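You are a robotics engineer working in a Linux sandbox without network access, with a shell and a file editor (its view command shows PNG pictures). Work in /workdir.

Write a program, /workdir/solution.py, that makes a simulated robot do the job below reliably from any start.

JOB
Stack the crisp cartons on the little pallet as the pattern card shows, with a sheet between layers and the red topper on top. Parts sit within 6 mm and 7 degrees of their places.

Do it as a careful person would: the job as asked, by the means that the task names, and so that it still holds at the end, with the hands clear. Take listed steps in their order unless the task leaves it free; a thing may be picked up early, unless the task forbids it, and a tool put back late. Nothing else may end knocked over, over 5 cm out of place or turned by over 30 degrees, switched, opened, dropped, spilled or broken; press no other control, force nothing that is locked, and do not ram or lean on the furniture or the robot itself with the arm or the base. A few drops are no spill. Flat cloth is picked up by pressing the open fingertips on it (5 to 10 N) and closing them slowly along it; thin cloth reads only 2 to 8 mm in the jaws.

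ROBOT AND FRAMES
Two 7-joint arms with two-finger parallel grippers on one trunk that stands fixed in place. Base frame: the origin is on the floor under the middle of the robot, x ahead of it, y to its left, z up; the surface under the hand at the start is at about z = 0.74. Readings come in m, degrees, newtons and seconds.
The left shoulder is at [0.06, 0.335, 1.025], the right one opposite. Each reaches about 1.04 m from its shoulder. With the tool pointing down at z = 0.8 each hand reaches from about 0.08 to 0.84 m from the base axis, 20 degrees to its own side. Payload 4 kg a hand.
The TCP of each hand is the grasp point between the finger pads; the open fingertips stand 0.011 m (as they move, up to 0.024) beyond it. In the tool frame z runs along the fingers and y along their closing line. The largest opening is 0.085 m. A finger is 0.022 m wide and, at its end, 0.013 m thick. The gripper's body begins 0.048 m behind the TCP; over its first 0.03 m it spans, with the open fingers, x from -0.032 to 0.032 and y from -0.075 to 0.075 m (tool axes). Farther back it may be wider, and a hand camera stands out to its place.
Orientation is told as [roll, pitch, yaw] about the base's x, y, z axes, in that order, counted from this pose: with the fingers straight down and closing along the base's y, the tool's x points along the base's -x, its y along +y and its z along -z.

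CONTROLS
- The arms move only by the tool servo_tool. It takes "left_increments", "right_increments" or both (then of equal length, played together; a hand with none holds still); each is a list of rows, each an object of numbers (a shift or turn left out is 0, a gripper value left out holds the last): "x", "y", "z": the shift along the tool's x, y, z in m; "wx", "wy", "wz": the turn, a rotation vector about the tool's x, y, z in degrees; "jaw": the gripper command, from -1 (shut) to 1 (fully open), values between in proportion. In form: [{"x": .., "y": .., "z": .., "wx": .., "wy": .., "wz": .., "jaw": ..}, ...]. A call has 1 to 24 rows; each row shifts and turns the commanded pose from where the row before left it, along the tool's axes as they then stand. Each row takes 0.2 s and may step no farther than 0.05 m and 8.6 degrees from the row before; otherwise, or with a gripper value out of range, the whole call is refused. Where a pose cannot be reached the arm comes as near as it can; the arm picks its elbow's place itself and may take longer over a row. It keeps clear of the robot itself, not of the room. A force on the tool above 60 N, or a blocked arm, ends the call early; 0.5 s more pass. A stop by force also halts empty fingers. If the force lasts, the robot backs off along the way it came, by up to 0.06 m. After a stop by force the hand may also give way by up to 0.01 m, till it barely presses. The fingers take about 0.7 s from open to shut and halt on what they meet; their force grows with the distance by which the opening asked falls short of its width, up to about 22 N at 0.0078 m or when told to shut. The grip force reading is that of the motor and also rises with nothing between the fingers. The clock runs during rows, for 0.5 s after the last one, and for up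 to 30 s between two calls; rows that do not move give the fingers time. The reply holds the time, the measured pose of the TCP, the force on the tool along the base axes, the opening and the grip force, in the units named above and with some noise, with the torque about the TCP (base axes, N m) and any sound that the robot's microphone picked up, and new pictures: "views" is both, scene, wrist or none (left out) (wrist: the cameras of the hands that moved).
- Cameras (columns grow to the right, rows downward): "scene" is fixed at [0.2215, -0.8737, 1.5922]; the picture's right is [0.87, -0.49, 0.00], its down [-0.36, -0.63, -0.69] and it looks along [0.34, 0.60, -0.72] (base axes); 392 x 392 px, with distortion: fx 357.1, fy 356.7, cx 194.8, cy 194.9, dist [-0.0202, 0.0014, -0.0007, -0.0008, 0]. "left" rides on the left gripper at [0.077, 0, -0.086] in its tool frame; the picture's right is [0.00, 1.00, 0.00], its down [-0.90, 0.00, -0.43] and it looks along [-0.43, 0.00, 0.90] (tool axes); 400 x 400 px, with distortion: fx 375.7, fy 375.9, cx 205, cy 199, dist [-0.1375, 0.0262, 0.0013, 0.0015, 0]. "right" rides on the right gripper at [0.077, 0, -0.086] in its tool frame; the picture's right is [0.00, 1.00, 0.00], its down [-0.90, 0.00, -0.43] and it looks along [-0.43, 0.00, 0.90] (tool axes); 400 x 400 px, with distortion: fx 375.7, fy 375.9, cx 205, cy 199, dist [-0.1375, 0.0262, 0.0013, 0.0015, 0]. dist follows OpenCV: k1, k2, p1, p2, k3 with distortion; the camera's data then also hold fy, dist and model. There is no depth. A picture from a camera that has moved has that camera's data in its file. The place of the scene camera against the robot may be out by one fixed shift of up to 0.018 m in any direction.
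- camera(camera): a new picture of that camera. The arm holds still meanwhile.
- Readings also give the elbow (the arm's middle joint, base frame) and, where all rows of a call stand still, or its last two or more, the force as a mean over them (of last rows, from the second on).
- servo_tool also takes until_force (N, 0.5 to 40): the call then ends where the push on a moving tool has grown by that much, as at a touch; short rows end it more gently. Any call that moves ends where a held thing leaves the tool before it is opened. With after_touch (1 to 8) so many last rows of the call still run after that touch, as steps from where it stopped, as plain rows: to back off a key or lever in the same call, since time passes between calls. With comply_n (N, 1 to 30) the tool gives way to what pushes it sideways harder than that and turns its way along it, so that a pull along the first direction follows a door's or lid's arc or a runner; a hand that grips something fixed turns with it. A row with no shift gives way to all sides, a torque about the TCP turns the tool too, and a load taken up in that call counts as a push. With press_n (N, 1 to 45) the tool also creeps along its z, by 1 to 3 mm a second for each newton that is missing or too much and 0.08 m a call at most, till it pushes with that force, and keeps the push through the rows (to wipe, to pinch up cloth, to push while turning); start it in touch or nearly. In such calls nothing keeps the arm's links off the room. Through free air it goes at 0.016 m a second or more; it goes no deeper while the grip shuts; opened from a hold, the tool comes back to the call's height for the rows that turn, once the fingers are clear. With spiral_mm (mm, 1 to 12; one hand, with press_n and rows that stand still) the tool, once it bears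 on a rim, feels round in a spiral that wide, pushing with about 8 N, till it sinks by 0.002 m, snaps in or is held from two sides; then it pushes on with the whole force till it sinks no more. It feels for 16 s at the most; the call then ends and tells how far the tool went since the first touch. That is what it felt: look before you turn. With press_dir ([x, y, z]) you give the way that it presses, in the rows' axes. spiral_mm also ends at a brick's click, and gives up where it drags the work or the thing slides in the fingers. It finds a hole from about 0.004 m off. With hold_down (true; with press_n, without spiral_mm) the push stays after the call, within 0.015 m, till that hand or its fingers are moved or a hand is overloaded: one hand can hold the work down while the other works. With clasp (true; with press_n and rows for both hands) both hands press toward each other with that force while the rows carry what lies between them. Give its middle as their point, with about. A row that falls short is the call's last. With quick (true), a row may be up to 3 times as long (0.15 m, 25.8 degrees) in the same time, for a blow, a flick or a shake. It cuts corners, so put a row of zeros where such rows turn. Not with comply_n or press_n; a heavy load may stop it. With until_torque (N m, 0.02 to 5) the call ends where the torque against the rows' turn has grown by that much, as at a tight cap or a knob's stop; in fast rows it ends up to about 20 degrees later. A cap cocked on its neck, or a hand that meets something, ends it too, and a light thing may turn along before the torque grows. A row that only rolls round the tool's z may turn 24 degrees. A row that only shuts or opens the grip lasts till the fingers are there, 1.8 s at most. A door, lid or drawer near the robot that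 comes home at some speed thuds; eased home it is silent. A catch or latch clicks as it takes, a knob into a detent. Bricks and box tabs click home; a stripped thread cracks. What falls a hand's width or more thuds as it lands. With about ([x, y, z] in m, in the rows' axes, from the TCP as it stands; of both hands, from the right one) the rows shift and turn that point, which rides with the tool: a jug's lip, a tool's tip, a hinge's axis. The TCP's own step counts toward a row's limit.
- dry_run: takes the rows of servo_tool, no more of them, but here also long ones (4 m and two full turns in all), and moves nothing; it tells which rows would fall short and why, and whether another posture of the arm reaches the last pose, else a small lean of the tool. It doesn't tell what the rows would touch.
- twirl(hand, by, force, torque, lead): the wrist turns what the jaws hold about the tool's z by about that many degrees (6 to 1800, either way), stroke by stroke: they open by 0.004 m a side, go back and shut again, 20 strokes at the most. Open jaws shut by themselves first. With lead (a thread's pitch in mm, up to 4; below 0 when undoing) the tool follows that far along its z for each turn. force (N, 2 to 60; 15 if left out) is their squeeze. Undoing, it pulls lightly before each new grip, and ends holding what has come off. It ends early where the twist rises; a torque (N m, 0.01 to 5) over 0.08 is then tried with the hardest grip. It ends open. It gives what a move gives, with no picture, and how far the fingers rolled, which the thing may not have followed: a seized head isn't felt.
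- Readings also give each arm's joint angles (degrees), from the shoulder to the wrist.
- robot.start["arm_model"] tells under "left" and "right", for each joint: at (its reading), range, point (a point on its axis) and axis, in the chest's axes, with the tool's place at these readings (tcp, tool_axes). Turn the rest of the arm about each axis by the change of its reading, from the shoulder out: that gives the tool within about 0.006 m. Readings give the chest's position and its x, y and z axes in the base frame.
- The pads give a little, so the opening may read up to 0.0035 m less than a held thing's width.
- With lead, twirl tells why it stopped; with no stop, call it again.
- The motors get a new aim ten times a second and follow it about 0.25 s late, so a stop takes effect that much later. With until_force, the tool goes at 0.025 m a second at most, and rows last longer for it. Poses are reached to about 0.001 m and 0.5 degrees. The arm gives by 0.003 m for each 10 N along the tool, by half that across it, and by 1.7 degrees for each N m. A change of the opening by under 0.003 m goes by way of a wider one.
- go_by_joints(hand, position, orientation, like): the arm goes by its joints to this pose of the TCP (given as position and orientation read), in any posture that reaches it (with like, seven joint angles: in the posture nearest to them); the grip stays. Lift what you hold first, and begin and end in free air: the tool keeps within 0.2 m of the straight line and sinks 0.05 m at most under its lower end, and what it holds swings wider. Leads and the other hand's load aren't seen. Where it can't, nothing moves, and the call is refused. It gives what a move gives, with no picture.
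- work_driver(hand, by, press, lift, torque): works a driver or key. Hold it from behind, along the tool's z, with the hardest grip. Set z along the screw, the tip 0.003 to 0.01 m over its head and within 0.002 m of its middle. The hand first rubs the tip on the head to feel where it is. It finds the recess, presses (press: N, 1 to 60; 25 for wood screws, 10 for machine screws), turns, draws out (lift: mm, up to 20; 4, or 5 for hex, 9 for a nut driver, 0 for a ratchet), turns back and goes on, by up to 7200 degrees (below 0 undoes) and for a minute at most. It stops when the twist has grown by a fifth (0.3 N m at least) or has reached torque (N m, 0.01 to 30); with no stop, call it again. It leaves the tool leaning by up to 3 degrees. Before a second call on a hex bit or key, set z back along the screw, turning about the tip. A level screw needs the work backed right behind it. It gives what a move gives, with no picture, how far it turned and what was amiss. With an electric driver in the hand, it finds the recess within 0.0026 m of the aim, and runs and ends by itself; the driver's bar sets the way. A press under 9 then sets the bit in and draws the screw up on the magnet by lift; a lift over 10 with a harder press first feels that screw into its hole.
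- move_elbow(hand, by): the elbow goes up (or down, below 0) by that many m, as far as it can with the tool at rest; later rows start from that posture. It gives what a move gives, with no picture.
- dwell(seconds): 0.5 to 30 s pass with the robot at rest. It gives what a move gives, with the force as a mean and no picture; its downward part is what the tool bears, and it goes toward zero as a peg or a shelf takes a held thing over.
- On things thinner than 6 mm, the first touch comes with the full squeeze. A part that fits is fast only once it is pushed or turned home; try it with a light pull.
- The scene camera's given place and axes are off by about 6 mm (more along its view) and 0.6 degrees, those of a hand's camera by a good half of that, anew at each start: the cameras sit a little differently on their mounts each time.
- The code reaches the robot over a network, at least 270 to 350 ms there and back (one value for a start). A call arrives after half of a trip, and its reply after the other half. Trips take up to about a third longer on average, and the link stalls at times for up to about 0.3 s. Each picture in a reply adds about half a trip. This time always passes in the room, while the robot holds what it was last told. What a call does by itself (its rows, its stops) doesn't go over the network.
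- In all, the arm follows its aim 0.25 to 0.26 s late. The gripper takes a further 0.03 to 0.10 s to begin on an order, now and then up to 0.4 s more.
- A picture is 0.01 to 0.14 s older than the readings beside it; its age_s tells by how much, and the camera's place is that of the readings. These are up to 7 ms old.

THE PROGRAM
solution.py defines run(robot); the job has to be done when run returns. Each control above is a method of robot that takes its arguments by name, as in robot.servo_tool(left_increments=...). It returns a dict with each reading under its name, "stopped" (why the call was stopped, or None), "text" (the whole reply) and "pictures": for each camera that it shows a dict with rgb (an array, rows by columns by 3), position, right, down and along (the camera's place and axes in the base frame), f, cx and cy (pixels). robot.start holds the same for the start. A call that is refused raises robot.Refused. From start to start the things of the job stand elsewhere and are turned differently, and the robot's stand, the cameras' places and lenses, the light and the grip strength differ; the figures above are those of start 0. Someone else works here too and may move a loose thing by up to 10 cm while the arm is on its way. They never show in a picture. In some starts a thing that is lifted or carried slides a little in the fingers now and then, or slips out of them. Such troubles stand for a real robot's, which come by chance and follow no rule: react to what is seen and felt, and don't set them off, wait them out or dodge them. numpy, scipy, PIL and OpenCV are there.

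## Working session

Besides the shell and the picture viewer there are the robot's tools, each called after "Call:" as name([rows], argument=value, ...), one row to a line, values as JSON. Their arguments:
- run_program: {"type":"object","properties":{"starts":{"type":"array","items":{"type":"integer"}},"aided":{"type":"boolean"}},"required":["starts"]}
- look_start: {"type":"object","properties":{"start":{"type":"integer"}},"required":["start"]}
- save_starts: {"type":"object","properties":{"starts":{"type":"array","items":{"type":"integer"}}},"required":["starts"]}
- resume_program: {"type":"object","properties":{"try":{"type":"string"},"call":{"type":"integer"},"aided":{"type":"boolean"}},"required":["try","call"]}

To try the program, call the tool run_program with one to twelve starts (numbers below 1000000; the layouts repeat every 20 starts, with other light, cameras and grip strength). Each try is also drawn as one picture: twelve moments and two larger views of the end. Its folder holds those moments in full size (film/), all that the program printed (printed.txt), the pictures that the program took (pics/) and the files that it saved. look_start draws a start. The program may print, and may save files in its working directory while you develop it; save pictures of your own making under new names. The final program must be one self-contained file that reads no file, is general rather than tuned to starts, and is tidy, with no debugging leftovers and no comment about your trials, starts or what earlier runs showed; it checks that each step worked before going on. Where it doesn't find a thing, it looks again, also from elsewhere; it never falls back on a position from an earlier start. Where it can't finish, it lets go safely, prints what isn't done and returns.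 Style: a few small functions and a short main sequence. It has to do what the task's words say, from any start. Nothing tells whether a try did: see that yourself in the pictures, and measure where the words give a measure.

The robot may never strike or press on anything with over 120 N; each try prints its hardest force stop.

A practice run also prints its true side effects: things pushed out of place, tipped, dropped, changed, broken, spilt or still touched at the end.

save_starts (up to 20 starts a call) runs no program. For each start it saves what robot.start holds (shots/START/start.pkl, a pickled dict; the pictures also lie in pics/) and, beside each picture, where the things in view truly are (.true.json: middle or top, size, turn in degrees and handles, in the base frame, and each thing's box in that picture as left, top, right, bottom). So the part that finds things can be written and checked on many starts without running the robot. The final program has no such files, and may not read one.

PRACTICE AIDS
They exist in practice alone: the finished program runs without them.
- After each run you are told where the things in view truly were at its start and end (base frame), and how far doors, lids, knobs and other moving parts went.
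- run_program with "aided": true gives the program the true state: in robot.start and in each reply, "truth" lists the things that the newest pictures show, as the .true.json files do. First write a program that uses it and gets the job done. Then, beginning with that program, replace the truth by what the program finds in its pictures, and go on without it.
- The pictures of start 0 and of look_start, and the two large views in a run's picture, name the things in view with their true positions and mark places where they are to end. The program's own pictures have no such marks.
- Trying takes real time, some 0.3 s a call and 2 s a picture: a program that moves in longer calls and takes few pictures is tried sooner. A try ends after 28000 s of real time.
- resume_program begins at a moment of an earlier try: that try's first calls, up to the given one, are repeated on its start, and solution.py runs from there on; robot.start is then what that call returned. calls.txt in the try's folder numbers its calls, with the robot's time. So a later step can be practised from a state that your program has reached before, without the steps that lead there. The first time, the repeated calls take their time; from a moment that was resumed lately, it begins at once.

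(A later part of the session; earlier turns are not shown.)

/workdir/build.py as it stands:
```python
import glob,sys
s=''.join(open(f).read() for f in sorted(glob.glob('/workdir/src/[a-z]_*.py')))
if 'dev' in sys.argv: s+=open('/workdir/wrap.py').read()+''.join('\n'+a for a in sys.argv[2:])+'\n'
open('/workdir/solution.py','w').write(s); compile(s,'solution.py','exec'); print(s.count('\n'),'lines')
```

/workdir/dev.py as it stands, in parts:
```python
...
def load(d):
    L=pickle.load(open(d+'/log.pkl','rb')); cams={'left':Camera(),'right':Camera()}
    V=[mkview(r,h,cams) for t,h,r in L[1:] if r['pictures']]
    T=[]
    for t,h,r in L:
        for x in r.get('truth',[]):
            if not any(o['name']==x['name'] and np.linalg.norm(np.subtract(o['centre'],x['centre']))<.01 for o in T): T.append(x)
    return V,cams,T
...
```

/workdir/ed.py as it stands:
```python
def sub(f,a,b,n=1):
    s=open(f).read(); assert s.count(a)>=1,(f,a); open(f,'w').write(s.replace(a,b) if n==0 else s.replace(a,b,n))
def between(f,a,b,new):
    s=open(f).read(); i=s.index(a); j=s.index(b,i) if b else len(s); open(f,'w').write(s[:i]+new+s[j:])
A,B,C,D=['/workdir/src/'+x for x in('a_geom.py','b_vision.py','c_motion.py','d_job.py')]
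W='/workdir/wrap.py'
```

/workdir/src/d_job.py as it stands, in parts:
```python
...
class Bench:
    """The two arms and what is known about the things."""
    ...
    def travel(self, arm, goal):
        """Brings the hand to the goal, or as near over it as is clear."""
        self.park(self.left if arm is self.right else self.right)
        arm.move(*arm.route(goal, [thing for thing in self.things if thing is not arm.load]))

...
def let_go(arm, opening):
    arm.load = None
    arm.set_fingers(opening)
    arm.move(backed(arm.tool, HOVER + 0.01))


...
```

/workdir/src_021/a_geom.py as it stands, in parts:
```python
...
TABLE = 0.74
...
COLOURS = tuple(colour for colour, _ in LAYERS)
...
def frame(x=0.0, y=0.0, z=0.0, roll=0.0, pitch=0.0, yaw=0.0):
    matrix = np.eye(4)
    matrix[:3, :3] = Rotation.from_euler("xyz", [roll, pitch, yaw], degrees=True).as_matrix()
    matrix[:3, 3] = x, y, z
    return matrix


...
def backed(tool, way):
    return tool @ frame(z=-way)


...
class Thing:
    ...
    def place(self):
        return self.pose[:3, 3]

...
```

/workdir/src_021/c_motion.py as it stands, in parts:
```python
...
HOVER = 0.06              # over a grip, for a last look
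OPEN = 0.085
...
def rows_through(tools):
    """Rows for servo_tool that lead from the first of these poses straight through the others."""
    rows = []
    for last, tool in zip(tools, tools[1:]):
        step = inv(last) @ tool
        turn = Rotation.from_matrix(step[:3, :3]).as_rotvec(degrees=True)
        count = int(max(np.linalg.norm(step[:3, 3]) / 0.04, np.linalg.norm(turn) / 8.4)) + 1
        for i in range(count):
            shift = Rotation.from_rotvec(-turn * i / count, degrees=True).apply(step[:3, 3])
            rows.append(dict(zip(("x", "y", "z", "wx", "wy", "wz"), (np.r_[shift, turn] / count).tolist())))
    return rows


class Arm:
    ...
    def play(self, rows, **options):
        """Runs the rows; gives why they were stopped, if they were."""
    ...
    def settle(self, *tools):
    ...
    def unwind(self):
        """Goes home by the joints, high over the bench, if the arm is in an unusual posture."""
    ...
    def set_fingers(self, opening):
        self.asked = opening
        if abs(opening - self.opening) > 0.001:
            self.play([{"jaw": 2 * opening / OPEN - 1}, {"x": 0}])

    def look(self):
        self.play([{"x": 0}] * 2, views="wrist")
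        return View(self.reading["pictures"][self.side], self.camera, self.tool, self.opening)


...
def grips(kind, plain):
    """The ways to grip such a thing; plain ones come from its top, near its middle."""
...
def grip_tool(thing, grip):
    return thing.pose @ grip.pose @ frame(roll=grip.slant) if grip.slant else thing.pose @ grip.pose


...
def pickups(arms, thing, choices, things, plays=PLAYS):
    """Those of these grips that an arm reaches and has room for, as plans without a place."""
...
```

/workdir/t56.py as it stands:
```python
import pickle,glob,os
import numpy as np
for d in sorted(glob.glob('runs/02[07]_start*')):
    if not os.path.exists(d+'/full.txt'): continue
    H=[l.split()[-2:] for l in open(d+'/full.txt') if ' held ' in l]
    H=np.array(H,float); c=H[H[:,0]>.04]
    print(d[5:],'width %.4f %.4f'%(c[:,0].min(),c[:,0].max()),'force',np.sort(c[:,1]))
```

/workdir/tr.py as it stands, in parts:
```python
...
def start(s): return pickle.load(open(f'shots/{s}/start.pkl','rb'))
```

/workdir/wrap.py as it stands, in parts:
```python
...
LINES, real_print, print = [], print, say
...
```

```bash
cd /workdir && sed -n 225,258p runs/028_start3231/calls.txt | sed 's/ servo_tool//' | tr '\n' ';'; echo; ls runs/028_start3231/pics | grep json | sort -n | sed -n 62,92p | tr '\n' ' '; sed -i "s/if ' held ' in l/if ']    held ' in l/" t56.py; python3 t56.py
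```

```text
225 560.3 s;226 561.9 s;227 564.2 s;228 565.3 s;229 566.6 s;230 569.4 s;231 570.6 s;232 576.3 s;233 577.7 s;234 579.0 s;235 585.5 s;236 587.0 s;237 588.2 s;238 593.9 s;239 595.3 s;240 596.6 s;241 604.0 s;242 605.3 s;243 606.5 s;244 608.2 s;245 609.5 s;246 610.5 s;247 611.7 s;248 612.7 s;249 614.4 s;250 616.0 s;251 617.7 s;252 618.7 s;253 623.1 s;254 627.7 s;255 629.4 s;256 634.5 s;257 635.7 s;258 639.1 s;
269_right.json 273_right.json 276_right.json 279_right.json 283_right.json 292_right.json 297_right.json 300_right.json 302_right.json 304_right.json 306_right.json 308_right.json 310_right.json 315_left.json 317_left.json 319_left.json 321_left.json 323_left.json 325_left.json 330_right.json 335_right.json 342_right.json 345_right.json 347_right.json 349_right.json 351_right.json 353_right.json 355_right.json 359_left.json 362_left.json 364_left.json 020_start800 width 0.0467 0.0484 force [ 9.7  9.7  9.8 10.6 10.8 12.2 12.3 12.5 13.  13.9 13.9 14.9 15.1]
020_start801 width 0.0472 0.0487 force [11.7 12.  12.2 12.3 12.8 12.9 13.5 13.9 14.  14.5 14.9 15.2 15.3]
020_start802 width 0.0487 0.0492 force [10.4 10.6 10.8 10.8 10.9 10.9 11.  11.3 11.3 11.3 11.4 11.4 11.7]
020_start803 width 0.0486 0.0493 force [10.4 10.5 10.5 11.  11.3 11.6 11.8 12.  12.  12.4 12.7 13. ]
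020_start804 width 0.0475 0.0486 force [ 9.8 10.6 10.7 11.7 12.7 12.9 13.5 13.7 14.1 14.4 14.4 14.4 15.1 15.5]
020_start805 width 0.0491 0.0495 force [7.3 7.3 7.3 7.6 7.6 7.6 7.7 7.8 7.8 7.8 7.9 8.1 8.4]
020_start806 width 0.0484 0.0491 force [11.2 11.7 12.5 13.  13.  13.1 13.2 13.3 13.3 13.3 13.7 13.7]
020_start807 width 0.0486 0.0495 force [7.4 7.5 7.5 7.6 7.7 7.9 7.9 8.  8.  8.1 8.1 8.7]
020_start808 width 0.0483 0.0493 force [10.2 10.5 10.5 10.5 10.5 10.6 10.8 10.9 10.9 11.1 11.3 12.1]
020_start809 width 0.0479 0.0489 force [12.2 12.8 13.1 13.3 13.4 13.9 14.1 14.7 14.7 15.  15.1 15.1]
020_start815 width 0.0470 0.0484 force [ 9.1  9.2  9.2  9.5 10.7 11.4 11.4 12.7 12.8 12.9 12.9 14.5]
020_start818 width 0.0487 0.0491 force [11.4 11.6 11.7 11.8 11.9 12.  12.  12.  12.1 12.6 12.7 12.9]
027_start2009 width 0.0487 0.0492 force [ 9.7 10.1 10.4 10.5 10.6 10.8 10.8 10.9 10.9 11.  11.3 11.3]
027_start2010 width 0.0468 0.0485 force [ 7.3 11.2 11.5 11.9 12.4 12.5 13.2 13.6 13.7 13.8 14.  14.6]
027_start2013 width 0.0470 0.0482 force [ 6.5  8.8 10.3 10.7 11.9 12.  12.1 13.7 14.4 14.6 14.7 15.2]
027_start2016 width 0.0476 0.0491 force [11.4 12.5 12.7 12.9 13.  13.  14.5 14.6 14.9 14.9 15.3 15.3]
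027_start2017 width 0.0485 0.0494 force [10.  10.1 10.5 10.6 10.7 10.7 10.8 10.8 11.  11.  11.  11.1]
027_start2019 width 0.0484 0.0490 force [10.3 10.4 10.6 10.6 10.7 11.9 12.  12.2 12.4 12.5 12.8 13.2]
027_start2031 width 0.0485 0.0495 force [ 9.   9.2  9.6  9.6  9.7  9.8  9.9  9.9 10.1 10.3 10.7 10.8]
027_start2041 width 0.0481 0.0490 force [10.8 11.  11.4 11.4 11.6 11.7 12.  12.  12.5 12.5 12.5 12.7]
027_start2044 width 0.0483 0.0490 force [11.  11.5 11.7 12.  12.6 12.7 13.1 14.5 14.5 14.9 15.8 16. ]
027_start2047 width 0.0486 0.0492 force [10.4 10.5 10.5 10.7 10.7 11.  11.  11.1 11.3 11.4 11.4 11.9]
027_start2058 width 0.0481 0.0491 force [ 9.   9.5  9.8 10.1 10.6 11.2 11.6 11.8 11.9 12.1 12.1 12.3]
027_start2092 width 0.0485 0.0493 force [ 9.8 10.1 10.3 10.5 10.5 10.7 10.8 10.8 10.9 11.3 11.4 11.5 11.6]
```

```bash
cd /workdir && cp solution.py final_021.py && cat > solution.py <<'EOF'
def run(robot):
    s=robot.start
    print({k:v for k,v in s.items() if k.startswith('right') or k in('clock','stopped')})
    r=robot.servo_tool(right_increments=[{"jaw":2*0.045/0.085-1},{"x":0}])
    print({k:v for k,v in r.items() if k in('clock','stopped','right_position','right_force','right_grip_width','right_gripper_force','heard')})
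    for i in range(4):
        r=robot.servo_tool(right_increments=[{"x":0}])
        print(r['right_grip_width'],r['right_gripper_force'],r['right_force'])
EOF
```

```text
(no output)
```

Call:
resume_program(try="028_start3231", call=249)

```text
start 3231: the program ran to its end; ended at 612 s after 5 calls; force stops 0; side effects: dp salt broken; dp onion is still touched; picture: runs/029_start3231/film.png
truly, at the start (base frame, m): orange crisp carton middle [0.386, 0.014, 0.773], turned -108.0 degrees; orange crisp carton middle [0.472, -0.353, 0.773], turned -106.0 degrees; orange crisp carton middle [0.558, 0.177, 0.773], turned -84.0 degrees; orange crisp carton middle [0.644, 0.023, 0.773], turned -101.0 degrees; tier sheet middle [0.615, -0.18, 0.825], turned -90.0 degrees; green crisp carton middle [0.384, 0.16, 0.773], turned -86.0 degrees; green crisp carton middle [0.563, 0.037, 0.773], turned -96.0 degrees; green crisp carton middle [0.4, -0.543, 0.773], turned -94.0 degrees; green crisp carton middle [0.674, 0.157, 0.773], turned -88.0 degrees; tier sheet middle [0.675, -0.14, 0.825], turned -90.0 degrees; blue crisp carton middle [0.476, 0.018, 0.773], turned -98.0 degrees; blue crisp carton middle [0.379, -0.334, 0.773], turned -93.0 degrees; blue crisp carton middle [0.477, 0.189, 0.773], turned -79.0 degrees; blue crisp carton middle [0.477, -0.536, 0.773], turned -91.0 degrees; display topper middle [0.627, -0.396, 0.775], turned -85.0 degrees; display pallet middle [0.47, -0.16, 0.756], turned -90.0 degrees
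truly, at the end (base frame, m): orange crisp carton middle [0.387, 0.014, 0.773], turned -108.0 degrees; orange crisp carton middle [0.415, -0.172, 0.805], turned -89.0 degrees; orange crisp carton middle [0.441, -0.095, 0.805], turned -1.0 degrees; tier sheet middle [0.467, -0.243, 0.813], turned 176.0 degrees; green crisp carton middle [0.384, 0.16, 0.773], turned -86.0 degrees; green crisp carton middle [0.559, 0.037, 0.773], turned -96.0 degrees; green crisp carton middle [0.4, -0.543, 0.773], turned -94.0 degrees; green crisp carton middle [0.674, 0.157, 0.773], turned -88.0 degrees; tier sheet middle [0.675, -0.14, 0.825], turned -90.0 degrees; blue crisp carton middle [0.476, 0.018, 0.773], turned -98.0 degrees; blue crisp carton middle [0.376, -0.333, 0.773], turned -92.0 degrees; blue crisp carton middle [0.477, 0.189, 0.773], turned -79.0 degrees; blue crisp carton middle [0.477, -0.536, 0.773], turned -91.0 degrees; display topper middle [0.627, -0.396, 0.775], turned -85.0 degrees; display pallet middle [0.47, -0.16, 0.756], turned -90.0 degrees; pattern card middle [0.828, 0.223, 0.873], turned -87.0 degrees
{'stopped': None, 'clock': 605.1, 'right_position': [0.5587, 0.0335, 0.8019], 'right_orientation': [-0.2, -0.5, -95.7], 'right_force': [0.1, 0.2, -0.3], 'right_ft_torque': [0.0, 0.02, -0.02], 'right_grip_width': 0.0675, 'right_gripper_force': 0.0, 'right_joint angles': [20.2, 61.0, -37.8, 63.0, 35.7, 67.2, 27.6], 'right_elbow': [0.4062, -0.2103, 1.2309], "right joints allow a turn about the tool's z of": [250.0, -160.0]}
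{'stopped': None, 'clock': 607.3, 'right_position': [0.559, 0.0335, 0.8028], 'right_force': [-0.3, 0.5, 0.3], 'right_grip_width': 0.0466, 'right_gripper_force': 6.5}
0.0466 5.9 [0.4, 0.2, 0.0]
0.0466 6.5 [0.5, 0.2, 0.4]
0.0466 6.4 [-0.5, -0.3, -0.1]
0.0466 6.6 [0.1, 0.1, 0.0]
```

```bash
cd /workdir && cat > solution.py <<'EOF'
import numpy as np
def run(robot):
    def j(w): return {"jaw":2*w/0.085-1}
    def go(*rows):
        r=robot.servo_tool(right_increments=list(rows)); return r['right_grip_width'],r['right_gripper_force']
    Z={"x":0}
    def trial(name,pre,*calls,n=8):
        out=[]
        for i in range(n):
            go(j(pre),Z)
            for c in calls: r=go(*c)
            out.append('%.1f/%.0f'%(r[0]*1e3,r[1]))
        print(name,' '.join(out))
    trial('53->46',.053,[j(.046),Z])
    trial('52->46',.052,[j(.046),Z])
    trial('53->45',.053,[j(.045),Z])
    trial('51->45',.051,[j(.045),Z])
    trial('55->45',.055,[j(.045),Z])
    trial('ramp 51.4 48.2 45',.0546,[j(.0514),j(.0482),j(.045),Z])
    trial('ramp 48.2 45',.0546,[j(.0482),j(.045),Z])
    trial('ramp 49 45',.067,[j(.049),j(.045),Z])
    trial('ramp moving',.057,[dict(j(w),z=0.00001) for w in np.linspace(.056,.045,12)]+[Z])
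    trial('62->45',.062,[j(.045),Z])
    trial('67->45',.067,[j(.045),Z])
EOF
python3 - <<'EOF'
import glob,re
for s in ('020_start800','020_start815','027_start2010','027_start2013','020_start804'):
    L=open('/workdir/runs/'+s+'/full.txt').read().split('\n'); o=[]
    for l in L:
        if '] pick ' in l: op=l.split()[-1]; side=l.split()[4]
        if ']    held ' in l and float(l.split()[-2])>.04: o.append((side[0],round(float(op)*1e3),round(float(l.split()[-2])*1e3,1),l.split()[-1]))
    print(s,sorted(o))
EOF
```

```text
020_start800 [('l', 74, 47.3, '13.9'), ('l', 74, 47.7, '13.0'), ('l', 74, 48.1, '12.2'), ('r', 57, 47.1, '10.6'), ('r', 66, 47.7, '10.8'), ('r', 66, 47.9, '15.1'), ('r', 74, 46.7, '9.7'), ('r', 74, 47.0, '9.8'), ('r', 74, 47.1, '9.7'), ('r', 74, 47.5, '12.3'), ('r', 74, 47.6, '13.9'), ('r', 74, 47.7, '12.5'), ('r', 74, 48.4, '14.9')]
020_start815 [('l', 61, 47.6, '11.4'), ('l', 74, 47.3, '9.2'), ('l', 74, 47.7, '12.9'), ('l', 74, 47.8, '12.8'), ('r', 66, 47.1, '9.2'), ('r', 66, 48.4, '14.5'), ('r', 74, 47.0, '9.1'), ('r', 74, 47.6, '10.7'), ('r', 74, 47.6, '9.5'), ('r', 74, 47.9, '11.4'), ('r', 74, 47.9, '12.9'), ('r', 74, 48.2, '12.7')]
027_start2010 [('l', 66, 46.8, '11.2'), ('l', 74, 47.1, '7.3'), ('l', 74, 47.2, '11.5'), ('l', 74, 47.5, '13.2'), ('r', 54, 47.1, '12.4'), ('r', 74, 46.9, '11.9'), ('r', 74, 47.3, '12.5'), ('r', 74, 47.4, '13.6'), ('r', 74, 47.4, '14.0'), ('r', 74, 47.7, '13.7'), ('r', 74, 48.2, '13.8'), ('r', 74, 48.5, '14.6')]
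027_start2013 [('l', 61, 47.0, '6.5'), ('l', 66, 48.0, '14.7'), ('l', 74, 47.2, '8.8'), ('l', 74, 47.5, '11.9'), ('l', 74, 47.7, '10.7'), ('r', 57, 48.0, '14.6'), ('r', 74, 47.6, '10.3'), ('r', 74, 47.7, '12.0'), ('r', 74, 47.9, '14.4'), ('r', 74, 48.1, '13.7'), ('r', 74, 48.2, '12.1'), ('r', 74, 48.2, '15.2')]
020_start804 [('l', 66, 48.1, '12.9'), ('l', 74, 47.5, '12.7'), ('r', 74, 47.7, '11.7'), ('r', 74, 47.7, '13.5'), ('r', 74, 47.7, '9.8'), ('r', 74, 47.8, '10.6'), ('r', 74, 48.0, '14.4'), ('r', 74, 48.1, '10.7'), ('r', 74, 48.2, '13.7'), ('r', 74, 48.2, '14.1'), ('r', 74, 48.4, '14.4'), ('r', 74, 48.4, '15.1'), ('r', 74, 48.5, '14.4'), ('r', 74, 48.6, '15.5')]
```

Call:
resume_program(try="028_start3231", call=249)

```text
start 3231: the program ran to its end; ended at 906 s after 176 calls; force stops 0; side effects: dp salt broken; dp onion broken; picture: runs/030_start3231/film.png
truly, at the start (base frame, m): orange crisp carton middle [0.386, 0.014, 0.773], turned -108.0 degrees; orange crisp carton middle [0.472, -0.353, 0.773], turned -106.0 degrees; orange crisp carton middle [0.558, 0.177, 0.773], turned -84.0 degrees; orange crisp carton middle [0.644, 0.023, 0.773], turned -101.0 degrees; tier sheet middle [0.615, -0.18, 0.825], turned -90.0 degrees; green crisp carton middle [0.384, 0.16, 0.773], turned -86.0 degrees; green crisp carton middle [0.563, 0.037, 0.773], turned -96.0 degrees; green crisp carton middle [0.4, -0.543, 0.773], turned -94.0 degrees; green crisp carton middle [0.674, 0.157, 0.773], turned -88.0 degrees; tier sheet middle [0.675, -0.14, 0.825], turned -90.0 degrees; blue crisp carton middle [0.476, 0.018, 0.773], turned -98.0 degrees; blue crisp carton middle [0.379, -0.334, 0.773], turned -93.0 degrees; blue crisp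 carton middle [0.477, 0.189, 0.773], turned -79.0 degrees; blue crisp carton middle [0.477, -0.536, 0.773], turned -91.0 degrees; display topper middle [0.627, -0.396, 0.775], turned -85.0 degrees; display pallet middle [0.47, -0.16, 0.756], turned -90.0 degrees
truly, at the end (base frame, m): orange crisp carton middle [0.387, 0.014, 0.773], turned -108.0 degrees; orange crisp carton middle [0.415, -0.172, 0.805], turned -89.0 degrees; orange crisp carton middle [0.441, -0.095, 0.805], turned -1.0 degrees; tier sheet middle [0.467, -0.243, 0.813], turned 176.0 degrees; green crisp carton middle [0.384, 0.16, 0.773], turned -86.0 degrees; green crisp carton middle [0.559, 0.038, 0.773], turned -96.0 degrees; green crisp carton middle [0.4, -0.543, 0.773], turned -94.0 degrees; tier sheet middle [0.675, -0.14, 0.825], turned -90.0 degrees; blue crisp carton middle [0.476, 0.018, 0.773], turned -98.0 degrees; blue crisp carton middle [0.376, -0.333, 0.773], turned -92.0 degrees; blue crisp carton middle [0.477, 0.189, 0.773], turned -79.0 degrees; blue crisp carton middle [0.477, -0.536, 0.773], turned -91.0 degrees; display topper middle [0.627, -0.396, 0.775], turned -85.0 degrees; display pallet middle [0.47, -0.16, 0.756], turned -90.0 degrees; pattern card middle [0.828, 0.223, 0.873], turned -87.0 degrees; blue taster pack middle [0.47, 0.88, 0.756], turned 1.0 degrees
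53->46 48.0/7 48.0/9 48.1/8 47.5/8 47.6/8 47.6/5 47.6/9 47.6/5
52->46 47.6/8 47.5/5 47.6/8 47.4/8 47.9/5 47.5/8 47.5/7 47.5/5
53->45 47.2/8 46.6/8 46.9/9 47.0/9 47.0/8 46.9/9 46.9/9 46.8/8
51->45 47.0/9 46.8/8 46.9/8 46.8/8 46.9/9 46.8/9 46.7/8 46.6/9
55->45 46.5/9 47.0/9 46.7/8 46.7/8 46.9/9 46.7/8 46.9/8 46.4/8
ramp 51.4 48.2 45 46.7/7 46.5/8 47.0/6 46.4/8 46.2/8 46.3/8 46.8/6 46.7/8
ramp 48.2 45 46.4/8 46.5/8 46.3/8 46.2/9 46.3/9 46.3/9 46.7/9 46.6/9
ramp 49 45 46.5/8 46.5/8 46.1/8 46.1/8 46.1/8 46.2/8 46.5/9 46.2/8
ramp moving 46.2/7 46.5/8 46.9/5 46.5/8 46.6/8 46.4/8 46.6/8 46.9/6
62->45 46.4/8 46.9/5 46.5/8 46.9/6 46.5/9 46.8/5 44.9/0 44.8/0
67->45 44.7/0 44.9/0 44.4/0 45.0/0 44.9/0 44.6/0 44.7/0 44.7/0
```

```bash
cd /workdir && cat > solution.py <<'EOF'
import numpy as np
def run(robot):
    def j(w): return {"jaw":2*w/0.085-1}
    def go(*rows):
        r=robot.servo_tool(right_increments=list(rows)); return r['right_grip_width'],r['right_gripper_force']
    Z={"x":0}
    def trial(name,pre,*calls,n=6):
        out=[]
        for i in range(n):
            o=go(j(pre),Z)
            for c in calls: r=go(*c)
            out.append('%.1f/%.0f'%(r[0]*1e3,r[1]))
        print(name,'(%.1f)'%(o[0]*1e3),' '.join(out))
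    for pre in (.055,.074):
        for w in (.052,.050,.049,.048,.047):
            trial('%.0f->%.0f'%(pre*1e3,w*1e3),pre,[j(w),Z])
    trial('55->49',.055,[j(.049),Z])
    trial('55->48',.055,[j(.048),Z])
EOF
```

```text
(no output)
```

Call:
resume_program(try="028_start3231", call=249)

```text
start 3231: the program ran to its end; ended at 822 s after 144 calls; force stops 0; side effects: dp salt broken; dp onion broken; picture: runs/031_start3231/film.png
truly, at the start (base frame, m): orange crisp carton middle [0.386, 0.014, 0.773], turned -108.0 degrees; orange crisp carton middle [0.472, -0.353, 0.773], turned -106.0 degrees; orange crisp carton middle [0.558, 0.177, 0.773], turned -84.0 degrees; orange crisp carton middle [0.644, 0.023, 0.773], turned -101.0 degrees; tier sheet middle [0.615, -0.18, 0.825], turned -90.0 degrees; green crisp carton middle [0.384, 0.16, 0.773], turned -86.0 degrees; green crisp carton middle [0.563, 0.037, 0.773], turned -96.0 degrees; green crisp carton middle [0.4, -0.543, 0.773], turned -94.0 degrees; green crisp carton middle [0.674, 0.157, 0.773], turned -88.0 degrees; tier sheet middle [0.675, -0.14, 0.825], turned -90.0 degrees; blue crisp carton middle [0.476, 0.018, 0.773], turned -98.0 degrees; blue crisp carton middle [0.379, -0.334, 0.773], turned -93.0 degrees; blue crisp carton middle [0.477, 0.189, 0.773], turned -79.0 degrees; blue crisp carton middle [0.477, -0.536, 0.773], turned -91.0 degrees; display topper middle [0.627, -0.396, 0.775], turned -85.0 degrees; display pallet middle [0.47, -0.16, 0.756], turned -90.0 degrees
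truly, at the end (base frame, m): orange crisp carton middle [0.387, 0.014, 0.773], turned -108.0 degrees; orange crisp carton middle [0.415, -0.172, 0.805], turned -89.0 degrees; orange crisp carton middle [0.441, -0.095, 0.805], turned -1.0 degrees; tier sheet middle [0.467, -0.243, 0.813], turned 176.0 degrees; green crisp carton middle [0.384, 0.16, 0.773], turned -86.0 degrees; green crisp carton middle [0.559, 0.037, 0.773], turned -96.0 degrees; green crisp carton middle [0.4, -0.543, 0.773], turned -94.0 degrees; tier sheet middle [0.675, -0.14, 0.825], turned -90.0 degrees; blue crisp carton middle [0.476, 0.018, 0.773], turned -98.0 degrees; blue crisp carton middle [0.376, -0.333, 0.773], turned -92.0 degrees; blue crisp carton middle [0.477, 0.189, 0.773], turned -79.0 degrees; blue crisp carton middle [0.477, -0.536, 0.773], turned -91.0 degrees; display topper middle [0.627, -0.396, 0.775], turned -85.0 degrees; display pallet middle [0.47, -0.16, 0.756], turned -90.0 degrees; pattern card middle [0.828, 0.223, 0.873], turned -87.0 degrees; blue taster pack middle [0.47, 0.88, 0.756], turned 1.0 degrees
55->52 (55.2) 52.1/0 52.0/0 52.2/0 52.0/0 51.9/0 52.0/0
55->50 (55.3) 50.2/0 49.9/0 50.0/0 50.0/0 49.8/0 49.8/0
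55->49 (55.7) 50.0/2 50.3/0 49.6/2 50.3/1 49.6/3 50.2/1
55->48 (55.3) 49.1/5 49.5/4 50.8/0 48.2/0 48.2/0 48.4/0
55->47 (55.0) 47.0/0 47.0/0 47.5/0 47.3/0 47.3/0 47.2/0
74->52 (74.3) 52.3/0 52.6/0 52.4/0 52.4/0 52.4/0 52.2/0
74->50 (74.3) 50.6/0 50.5/0 50.7/0 50.1/0 50.3/0 50.5/0
74->49 (74.5) 48.9/0 49.1/0 49.2/0 49.2/0 49.3/0 49.0/0
74->48 (74.1) 48.2/0 48.5/0 48.3/0 48.4/0 48.5/0 48.4/0
74->47 (74.1) 47.2/0 47.1/0 47.3/0 47.2/0 47.2/0 47.4/0
55->49 (55.4) 49.2/0 49.6/0 49.4/0 49.1/0 49.4/0 49.2/0
55->48 (55.3) 48.4/0 48.2/0 48.5/0 48.4/0 48.3/0 48.3/0
```

```bash
cd /workdir && grep -l -i "broken" -r runs/*/printed.txt 2>/dev/null | head; for f in e1 e2 e3 e4 e5 e6; do echo "== $f"; grep -n -i "jaw\|fingers\|grip" $f.py | head -8; done; ls runs | head -30 | tr '\n' ' '; head -c 1500 runs/002*/printed.txt; python3 - <<'EOF'
import pickle
s=pickle.load(open('/workdir/shots/0/start.pkl','rb')); print([k for k in s]); 
EOF
```

```text
== e1
== e2
== e3
30:        self.tried = []    # the grips that have been tried on it
51:sub(C,'''        self.load = None    # the thing in the fingers
53:        self.load = None    # the thing in the fingers
55:sub(C,'''    def set_fingers(self, opening):
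56:''','''    def set_fingers(self, opening):
70:DEPTH = 0.010      # of the TCP under the top of what it grips
71:RELEASE = 0.010    # how much wider than a thing the fingers open to let it go
72:PLAYS = (0.005, 0.008, 0.012, 0.017, 0.025, 0.05)    # how much wider they may come to grip it
== e4
== e5
24:sub(W,'''"grip", plan.grip[0, 3], angles(plan.grip @ FINGERS_DOWN), plan.opening)''','''plan.act.__name__, "grip", plan.grip.cost, plan.grip.slant, angles(grip_tool(plan.thing, plan.grip) @ FINGERS_DOWN), angles(plan.place @ plan.grip.pose @ FINGERS_DOWN), plan.opening)''')
== e6
003_start0 004_start0 005_start0 005_start1 005_start3 005_start8 006_start0 006_start13 007_start112 007_start139 007_start22 007_start44 007_start67 007_start89 008_start0 009_start0 009_start3 009_start8 010_start0 010_start205 010_start210 010_start3 011_start205 011_start221 011_start242 011_start264 011_start286 011_start307 011_start329 011_start351 ['stopped', 'text', 'clock', 'left_position', 'left_orientation', 'left_force', 'left_ft_torque', 'left_grip_width', 'left_gripper_force', 'left_joint angles', 'left_elbow', 'right_position', 'right_orientation', 'right_force', 'right_ft_torque', 'right_grip_width', 'right_gripper_force', 'right_joint angles', 'right_elbow', 'chest position', 'chest axes', 'pictures', 'arm_model']head: cannot open 'runs/002*/printed.txt' for reading: No such file or directory
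```

```bash
cd /workdir && cat > gx_main.py <<'EOF'


def run(robot):
    bench = Bench(robot)
    for t in robot.start["truth"]:
        w = t["name"].split(); k = w[0] if w[-1] == "carton" else w[-1]
        if k in COLOURS: bench.loose.append(Thing(k, frame(*t["centre"], yaw=t["yaw"])))
        elif k == "sheet": bench.loose.append(Thing(k, frame(*t["centre"], roll=90, yaw=t["yaw"])))
        elif k == "topper": bench.loose.append(Thing(k, frame(*t["centre"][:2], TABLE, yaw=t["yaw"])))
    for arm in bench.arms: arm.unwind()
    cartons = sorted([t for t in bench.loose if t.kind in COLOURS], key=lambda t: t.place[1])
    for thing, test in zip(cartons, TESTS):
        arm = bench.right if thing.place[1] < 0.025 else bench.left
        plans = pickups([arm], thing, grips(thing.kind, True), bench.things) or pickups(bench.arms, thing, grips(thing.kind, True), bench.things)
        plan = min(plans, key=lambda p: p.cost); arm = plan.arm
        tool = grip_tool(thing, plan.grip)
        bench.travel(arm, backed(tool, HOVER)); arm.set_fingers(min(plan.opening, 0.066))
        tool = backed(tool, 0.010 - test.get("depth", 0.010))
        arm.settle(backed(tool, HOVER), tool)
        def j(w): return {"jaw": 2 * w / 85 - 1}
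        def go(*rows):
            arm.play(list(rows)); return arm.opening * 1e3, arm.reading[arm.side + "_gripper_force"]
        out = []
        for i in range(test.get("n", 12)):
            go(j(test.get("pre", 58)), {"x": 0})
            for w in test["to"]: r = go(j(w), {"x": 0})
            s = "%.1f/%.0f" % r
            for _ in range(test.get("more", 0)): r = go({"x": 0}); s += ",%.1f/%.0f" % r
            out.append(s)
            if r[0] < 45.6 or r[0] < test["to"][-1] + .5: break
        print(arm.side[0], test, " ".join(out))
        let_go(arm, 0.06)

EOF
cat > gx.sh <<'EOF'
python3 build.py >/dev/null; cat gx_main.py >> solution.py; echo "TESTS = $1" >> solution.py; python3 -c "compile(open('solution.py').read(),'s','exec')"
EOF
chmod +x gx.sh; ./gx.sh '[dict(to=[0]),dict(to=[40]),dict(to=[45],more=2,n=8),dict(to=[43]),dict(to=[45],depth=0.002),dict(to=[45],depth=0.018),dict(to=[45],depth=0.026),dict(to=[47.5],more=2,n=8),dict(to=[0],depth=.002),dict(to=[0],depth=.018),dict(to=[45],depth=-0.006),dict(to=[45])]'
```

```text
(no output)
```

Call:
run_program(starts=[3231,2013,805], aided=true)

```text
start 3231: the program crashed; ended at 23 s after 8 calls; force stops 0; side effects: dp onion is still touched; picture: runs/032_start3231/film.png
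truly, at the start (base frame, m): orange crisp carton middle [0.386, 0.014, 0.773], turned -108.0 degrees; orange crisp carton middle [0.472, -0.353, 0.773], turned -106.0 degrees; orange crisp carton middle [0.558, 0.177, 0.773], turned -84.0 degrees; orange crisp carton middle [0.644, 0.023, 0.773], turned -101.0 degrees; tier sheet middle [0.615, -0.18, 0.825], turned -90.0 degrees; green crisp carton middle [0.384, 0.16, 0.773], turned -86.0 degrees; green crisp carton middle [0.563, 0.037, 0.773], turned -96.0 degrees; green crisp carton middle [0.4, -0.543, 0.773], turned -94.0 degrees; green crisp carton middle [0.674, 0.157, 0.773], turned -88.0 degrees; tier sheet middle [0.675, -0.14, 0.825], turned -90.0 degrees; blue crisp carton middle [0.476, 0.018, 0.773], turned -98.0 degrees; blue crisp carton middle [0.379, -0.334, 0.773], turned -93.0 degrees; blue crisp carton middle [0.477, 0.189, 0.773], turned -79.0 degrees; blue crisp carton middle [0.477, -0.536, 0.773], turned -91.0 degrees; display topper middle [0.627, -0.396, 0.775], turned -85.0 degrees; display pallet middle [0.47, -0.16, 0.756], turned -90.0 degrees
truly, at the end (base frame, m): orange crisp carton middle [0.386, 0.014, 0.773], turned -108.0 degrees; orange crisp carton middle [0.472, -0.353, 0.773], turned -106.0 degrees; orange crisp carton middle [0.558, 0.177, 0.773], turned -84.0 degrees; orange crisp carton middle [0.644, 0.023, 0.773], turned -101.0 degrees; tier sheet middle [0.615, -0.18, 0.825], turned -90.0 degrees; green crisp carton middle [0.384, 0.16, 0.773], turned -86.0 degrees; green crisp carton middle [0.563, 0.037, 0.773], turned -96.0 degrees; green crisp carton middle [0.405, -0.501, 0.772], turned -95.0 degrees; green crisp carton middle [0.674, 0.157, 0.773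], turned -88.0 degrees; tier sheet middle [0.675, -0.14, 0.825], turned -90.0 degrees; blue crisp carton middle [0.476, 0.018, 0.773], turned -98.0 degrees; blue crisp carton middle [0.379, -0.334, 0.773], turned -93.0 degrees; blue crisp carton middle [0.477, 0.189, 0.773], turned -79.0 degrees; blue crisp carton middle [0.477, -0.536, 0.773], turned -91.0 degrees; display topper middle [0.627, -0.396, 0.775], turned -85.0 degrees; display pallet middle [0.47, -0.16, 0.756], turned -90.0 degrees
Traceback (most recent call last):
  File "solution.py", line 1513, in run
    arm.settle(backed(tool, HOVER), tool)
    ~~~~~~~~~~^^^^^^^^^^^^^^^^^^^^^^^^^^^
  File "solution.py", line 836, in settle
    self.move(*tools)
    ~~~~~~~~~^^^^^^^^
  File "solution.py", line 830, in move
    raise Mishap("the hand met something on its way")
<run_path>.Mishap: the hand met something on its way

start 2013: the program ran to its end; ended at 440 s after 277 calls; force stops 0; side effects: dp salt broken; dp onion broken; dp onion broken; dp vinegar broken; dp vinegar broken; picture: runs/032_start2013/film.png
truly, at the start (base frame, m): orange crisp carton middle [0.381, 0.097, 0.773], turned -97.0 degrees; orange crisp carton middle [0.471, -0.283, 0.773], turned -89.0 degrees; orange crisp carton middle [0.563, 0.217, 0.773], turned -94.0 degrees; orange crisp carton middle [0.629, 0.077, 0.773], turned -93.0 degrees; tier sheet middle [0.615, -0.13, 0.825], turned -90.0 degrees; green crisp carton middle [0.373, 0.256, 0.773], turned -84.0 degrees; green crisp carton middle [0.552, 0.069, 0.773], turned -89.0 degrees; green crisp carton middle [0.387, -0.392, 0.773], turned -93.0 degrees; green crisp carton middle [0.655, 0.209, 0.773], turned -93.0 degrees; tier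 sheet middle [0.675, -0.09, 0.825], turned -90.0 degrees; blue crisp carton middle [0.472, 0.098, 0.773], turned -82.0 degrees; blue crisp carton middle [0.374, -0.295, 0.773], turned -176.0 degrees; blue crisp carton middle [0.472, 0.253, 0.773], turned -88.0 degrees; blue crisp carton middle [0.483, -0.434, 0.773], turned -90.0 degrees; display topper middle [0.618, -0.343, 0.775], turned -88.0 degrees; display pallet middle [0.47, -0.11, 0.756], turned -90.0 degrees
truly, at the end (base frame, m): orange crisp carton middle [0.383, 0.096, 0.773], turned -97.0 degrees; orange crisp carton middle [0.471, -0.282, 0.773], turned -89.0 degrees; orange crisp carton middle [0.564, 0.217, 0.773], turned -94.0 degrees; orange crisp carton middle [0.628, 0.076, 0.773], turned -93.0 degrees; tier sheet middle [0.615, -0.13, 0.825], turned -90.0 degrees; green crisp carton middle [0.373, 0.256, 0.773], turned -84.0 degrees; green crisp carton middle [0.555, 0.069, 0.773], turned -89.0 degrees; green crisp carton middle [0.387, -0.393, 0.773], turned -93.0 degrees; green crisp carton middle [0.655, 0.209, 0.773], turned -93.0 degrees; tier sheet middle [0.675, -0.09, 0.825], turned -90.0 degrees; blue crisp carton middle [0.472, 0.1, 0.773], turned -82.0 degrees; blue crisp carton middle [0.373, -0.295, 0.773], turned -176.0 degrees; blue crisp carton middle [0.472, 0.253, 0.773], turned -88.0 degrees; blue crisp carton middle [0.483, -0.434, 0.773], turned -90.0 degrees; display topper middle [0.618, -0.343, 0.775], turned -88.0 degrees; display pallet middle [0.47, -0.11, 0.756], turned -90.0 degrees
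r {'to': [0]} 35.1/35
r {'to': [40]} 43.8/17
r {'to': [45], 'more': 2, 'n': 8} 48.0/12,48.0/12,48.0/12 48.0/14,48.0/13,48.0/14 48.1/14,48.1/14,48.1/14 48.2/11,48.2/11,48.2/11 48.1/13,48.1/12,48.1/13 48.1/11,48.1/11,48.1/12 47.7/14,47.7/14,47.7/14 48.1/11,48.1/11,48.1/12
r {'to': [43]} 46.1/17 46.3/16 46.3/13 46.2/15 46.0/16 45.7/16 46.3/14 45.9/16 45.9/16 45.9/13 46.1/13 45.8/13
l {'to': [45], 'depth': 0.002} 48.4/16 48.2/15 48.3/16 48.5/16 48.5/15 48.2/15 48.6/15 48.6/15 48.5/14 48.3/15 48.6/15 48.3/15
l {'to': [45], 'depth': 0.018} 48.0/14 47.7/13 48.1/11 47.4/13 48.0/11 47.5/13 47.4/9 47.7/11 47.5/11 47.5/11 47.6/10 47.6/11
l {'to': [45], 'depth': 0.026} 48.0/17 47.1/8 47.4/8 47.4/8 47.1/8 47.2/7 47.7/8 47.3/11 47.1/8 46.8/8 46.8/8 47.7/10
l {'to': [47.5], 'more': 2, 'n': 8} 49.4/4,48.8/5,48.8/4 49.1/5,49.1/4,49.1/4 47.9/0,47.9/0,47.9/0
l {'to': [0], 'depth': 0.002} 35.0/35
l {'to': [0], 'depth': 0.018} 35.3/33
l {'to': [45], 'depth': -0.006} 47.6/12 47.3/11 47.5/10 47.6/11 47.6/11 47.6/11 47.6/10 47.6/10 47.5/10 47.7/11 47.5/10 47.5/10
l {'to': [45]} 48.1/15 48.0/15 48.0/13 47.6/12 47.6/11 47.6/11 47.5/10 47.7/11 47.4/11 47.6/11 47.5/11 47.8/11

start 805: the program ran to its end; ended at 517 s after 331 calls; force stops 0; side effects: dp salt broken; dp onion broken; dp onion broken; picture: runs/032_start805/film.png
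truly, at the start (base frame, m): orange crisp carton middle [0.286, 0.044, 0.773], turned -90.0 degrees; orange crisp carton middle [0.376, -0.365, 0.773], turned -99.0 degrees; orange crisp carton middle [0.458, 0.167, 0.773], turned -89.0 degrees; orange crisp carton middle [0.548, 0.021, 0.773], turned -74.0 degrees; tier sheet middle [0.515, -0.18, 0.825], turned -90.0 degrees; green crisp carton middle [0.266, 0.167, 0.773], turned -92.0 degrees; green crisp carton middle [0.455, 0.036, 0.773], turned -92.0 degrees; green crisp carton middle [0.298, -0.51, 0.773], turned -84.0 degrees; green crisp carton middle [0.576, 0.158, 0.773], turned -122.0 degrees; tier sheet middle [0.575, -0.14, 0.825], turned -90.0 degrees; blue crisp carton middle [0.365, 0.034, 0.773], turned -87.0 degrees; blue crisp carton middle [0.285, -0.379, 0.773], turned -77.0 degrees; blue crisp carton middle [0.365, 0.184, 0.773], turned -83.0 degrees; blue crisp carton middle [0.386, -0.489, 0.773], turned -94.0 degrees; display topper middle [0.57, -0.395, 0.775], turned -82.0 degrees; pattern card middle [0.754, 0.188, 0.873], turned -84.0 degrees
truly, at the end (base frame, m): orange crisp carton middle [0.286, 0.044, 0.773], turned -90.0 degrees; orange crisp carton middle [0.376, -0.365, 0.773], turned -99.0 degrees; orange crisp carton middle [0.458, 0.167, 0.773], turned -89.0 degrees; orange crisp carton middle [0.549, 0.02, 0.773], turned -75.0 degrees; tier sheet middle [0.515, -0.18, 0.825], turned -90.0 degrees; green crisp carton middle [0.266, 0.167, 0.773], turned -92.0 degrees; green crisp carton middle [0.459, 0.036, 0.773], turned -92.0 degrees; green crisp carton middle [0.298, -0.51, 0.773], turned -84.0 degrees; green crisp carton middle [0.576, 0.158, 0.773], turned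 -122.0 degrees; tier sheet middle [0.575, -0.14, 0.825], turned -90.0 degrees; blue crisp carton middle [0.362, 0.031, 0.773], turned -87.0 degrees; blue crisp carton middle [0.285, -0.379, 0.773], turned -77.0 degrees; blue crisp carton middle [0.365, 0.184, 0.773], turned -83.0 degrees; blue crisp carton middle [0.386, -0.489, 0.773], turned -94.0 degrees; display topper middle [0.57, -0.395, 0.775], turned -82.0 degrees; display pallet middle [0.37, -0.16, 0.756], turned -90.0 degrees
r {'to': [0]} 45.7/17 43.9/19
r {'to': [40]} 47.8/13 47.5/14 47.7/13 47.6/14 47.4/13 47.3/13 47.5/12 47.3/16 47.5/13 47.3/14 47.1/16 47.6/13
r {'to': [45], 'more': 2, 'n': 8} 49.3/8,49.3/8,49.3/8 49.3/7,49.3/7,49.3/8 49.4/8,49.4/8,49.4/8 49.4/7,49.4/8,49.4/8 49.1/8,49.1/8,49.1/8 49.4/8,49.4/8,49.4/8 49.1/8,49.1/8,49.1/8 49.1/8,49.1/7,49.1/8
r {'to': [43]} 48.7/12 48.8/12 48.7/12 48.9/12 48.9/12 49.1/12 48.7/12 49.1/12 48.8/12 48.9/12 48.9/12 48.9/12
r {'to': [45], 'depth': 0.002} 49.1/8 49.3/8 49.0/8 49.0/8 49.3/8 49.1/8 49.4/8 49.2/8 49.1/8 49.2/8 49.2/8 49.4/8
l {'to': [45], 'depth': 0.018} 49.1/8 49.1/8 49.2/8 49.2/8 49.2/8 49.1/8 49.1/8 49.1/8 49.1/8 48.9/9 49.3/7 49.3/8
l {'to': [45], 'depth': 0.026} 49.5/11 49.0/8 49.0/8 49.2/7 49.2/8 49.2/8 49.2/8 49.3/7 49.3/8 49.1/8 49.0/7 49.2/8
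l {'to': [47.5], 'more': 2, 'n': 8} 49.6/4,49.6/4,49.6/3 49.6/4,49.6/4,49.6/4 49.5/4,49.5/5,49.5/5 49.7/4,49.7/3,49.7/4 49.5/4,49.5/4,49.5/4 49.8/3,49.8/4,49.8/4 49.4/4,49.4/4,49.4/4 49.9/3,49.9/2,49.9/2
l {'to': [0], 'depth': 0.002} 46.8/18 46.1/20 45.7/20 45.2/21
l {'to': [0], 'depth': 0.018} 44.7/18
l {'to': [45], 'depth': -0.006} 49.5/8 49.3/8 49.2/8 49.1/8 49.0/8 49.4/8 49.3/8 49.4/8 49.4/8 49.1/8 49.1/8 49.5/8
l {'to': [45]} 49.1/8 49.2/8 49.1/8 49.3/8 49.6/8 49.1/8 49.3/8 49.0/8 49.2/8 49.3/7 49.2/8 49.3/7
```

```bash
cd /workdir && python3 - <<'EOF'
from ed import *
G='/workdir/gx_main.py'
sub(G,'''arm.set_fingers(min(plan.opening, 0.066))
''','''arm.set_fingers(OPEN); arm.look()
        t = min((t for t in arm.reading["truth"] if t["name"].startswith(thing.kind + " crisp")), key=lambda t: np.linalg.norm(thing.place - t["centre"]))
        if np.linalg.norm(thing.place - t["centre"]) > .003:
            thing.pose = frame(*t["centre"], yaw=t["yaw"]); plans = pickups([arm], thing, grips(thing.kind, True), bench.things)
            if not plans: continue
            plan = min(plans, key=lambda p: p.cost); tool = grip_tool(thing, plan.grip); bench.travel(arm, backed(tool, HOVER))
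        arm.set_fingers(min(plan.opening, 0.066))
''')
between(G,'''        def go(*rows):''','''        let_go(arm''','''        def go(*rows, **k):
            t0 = arm.reading["clock"]
            arm.play(list(rows), **k); return arm.opening * 1e3, arm.reading[arm.side + "_gripper_force"], arm.reading["clock"] - t0
        out = []
        for i in range(test.get("n", 30)):
            go(j(test.get("pre", 56)), {"x": 0})
            for w in test["to"]:
                if test.get("moving"): r = go(dict(j(w), z=0.0006), {"z": -0.0006}, {"x": 0}, {"x": 0})
                else: r = go(j(w), {"x": 0})
            out.append(r)
            if r[1] < 0.5 and r[0] < test["to"][-1] + .5: break
        print(arm.side[0], test, len(out), " ".join("%.1f/%.0f/%.1f" % r for r in (out if len(out) < 9 else out[:3] + out[-5:])), "| T", np.percentile([r[2] for r in out], [0, 50, 100]).round(1))
''')
EOF
./gx.sh '[dict(to=[49]),dict(to=[48.5]),dict(to=[48]),dict(to=[47.5]),dict(to=[47]),dict(to=[46.5]),dict(to=[46]),dict(to=[47.5],pre=70),dict(to=[47.5],moving=1),dict(to=[48],moving=1),dict(to=[51,47.5]),dict(to=[51,46.5])]'
```

```text
(no output)
```

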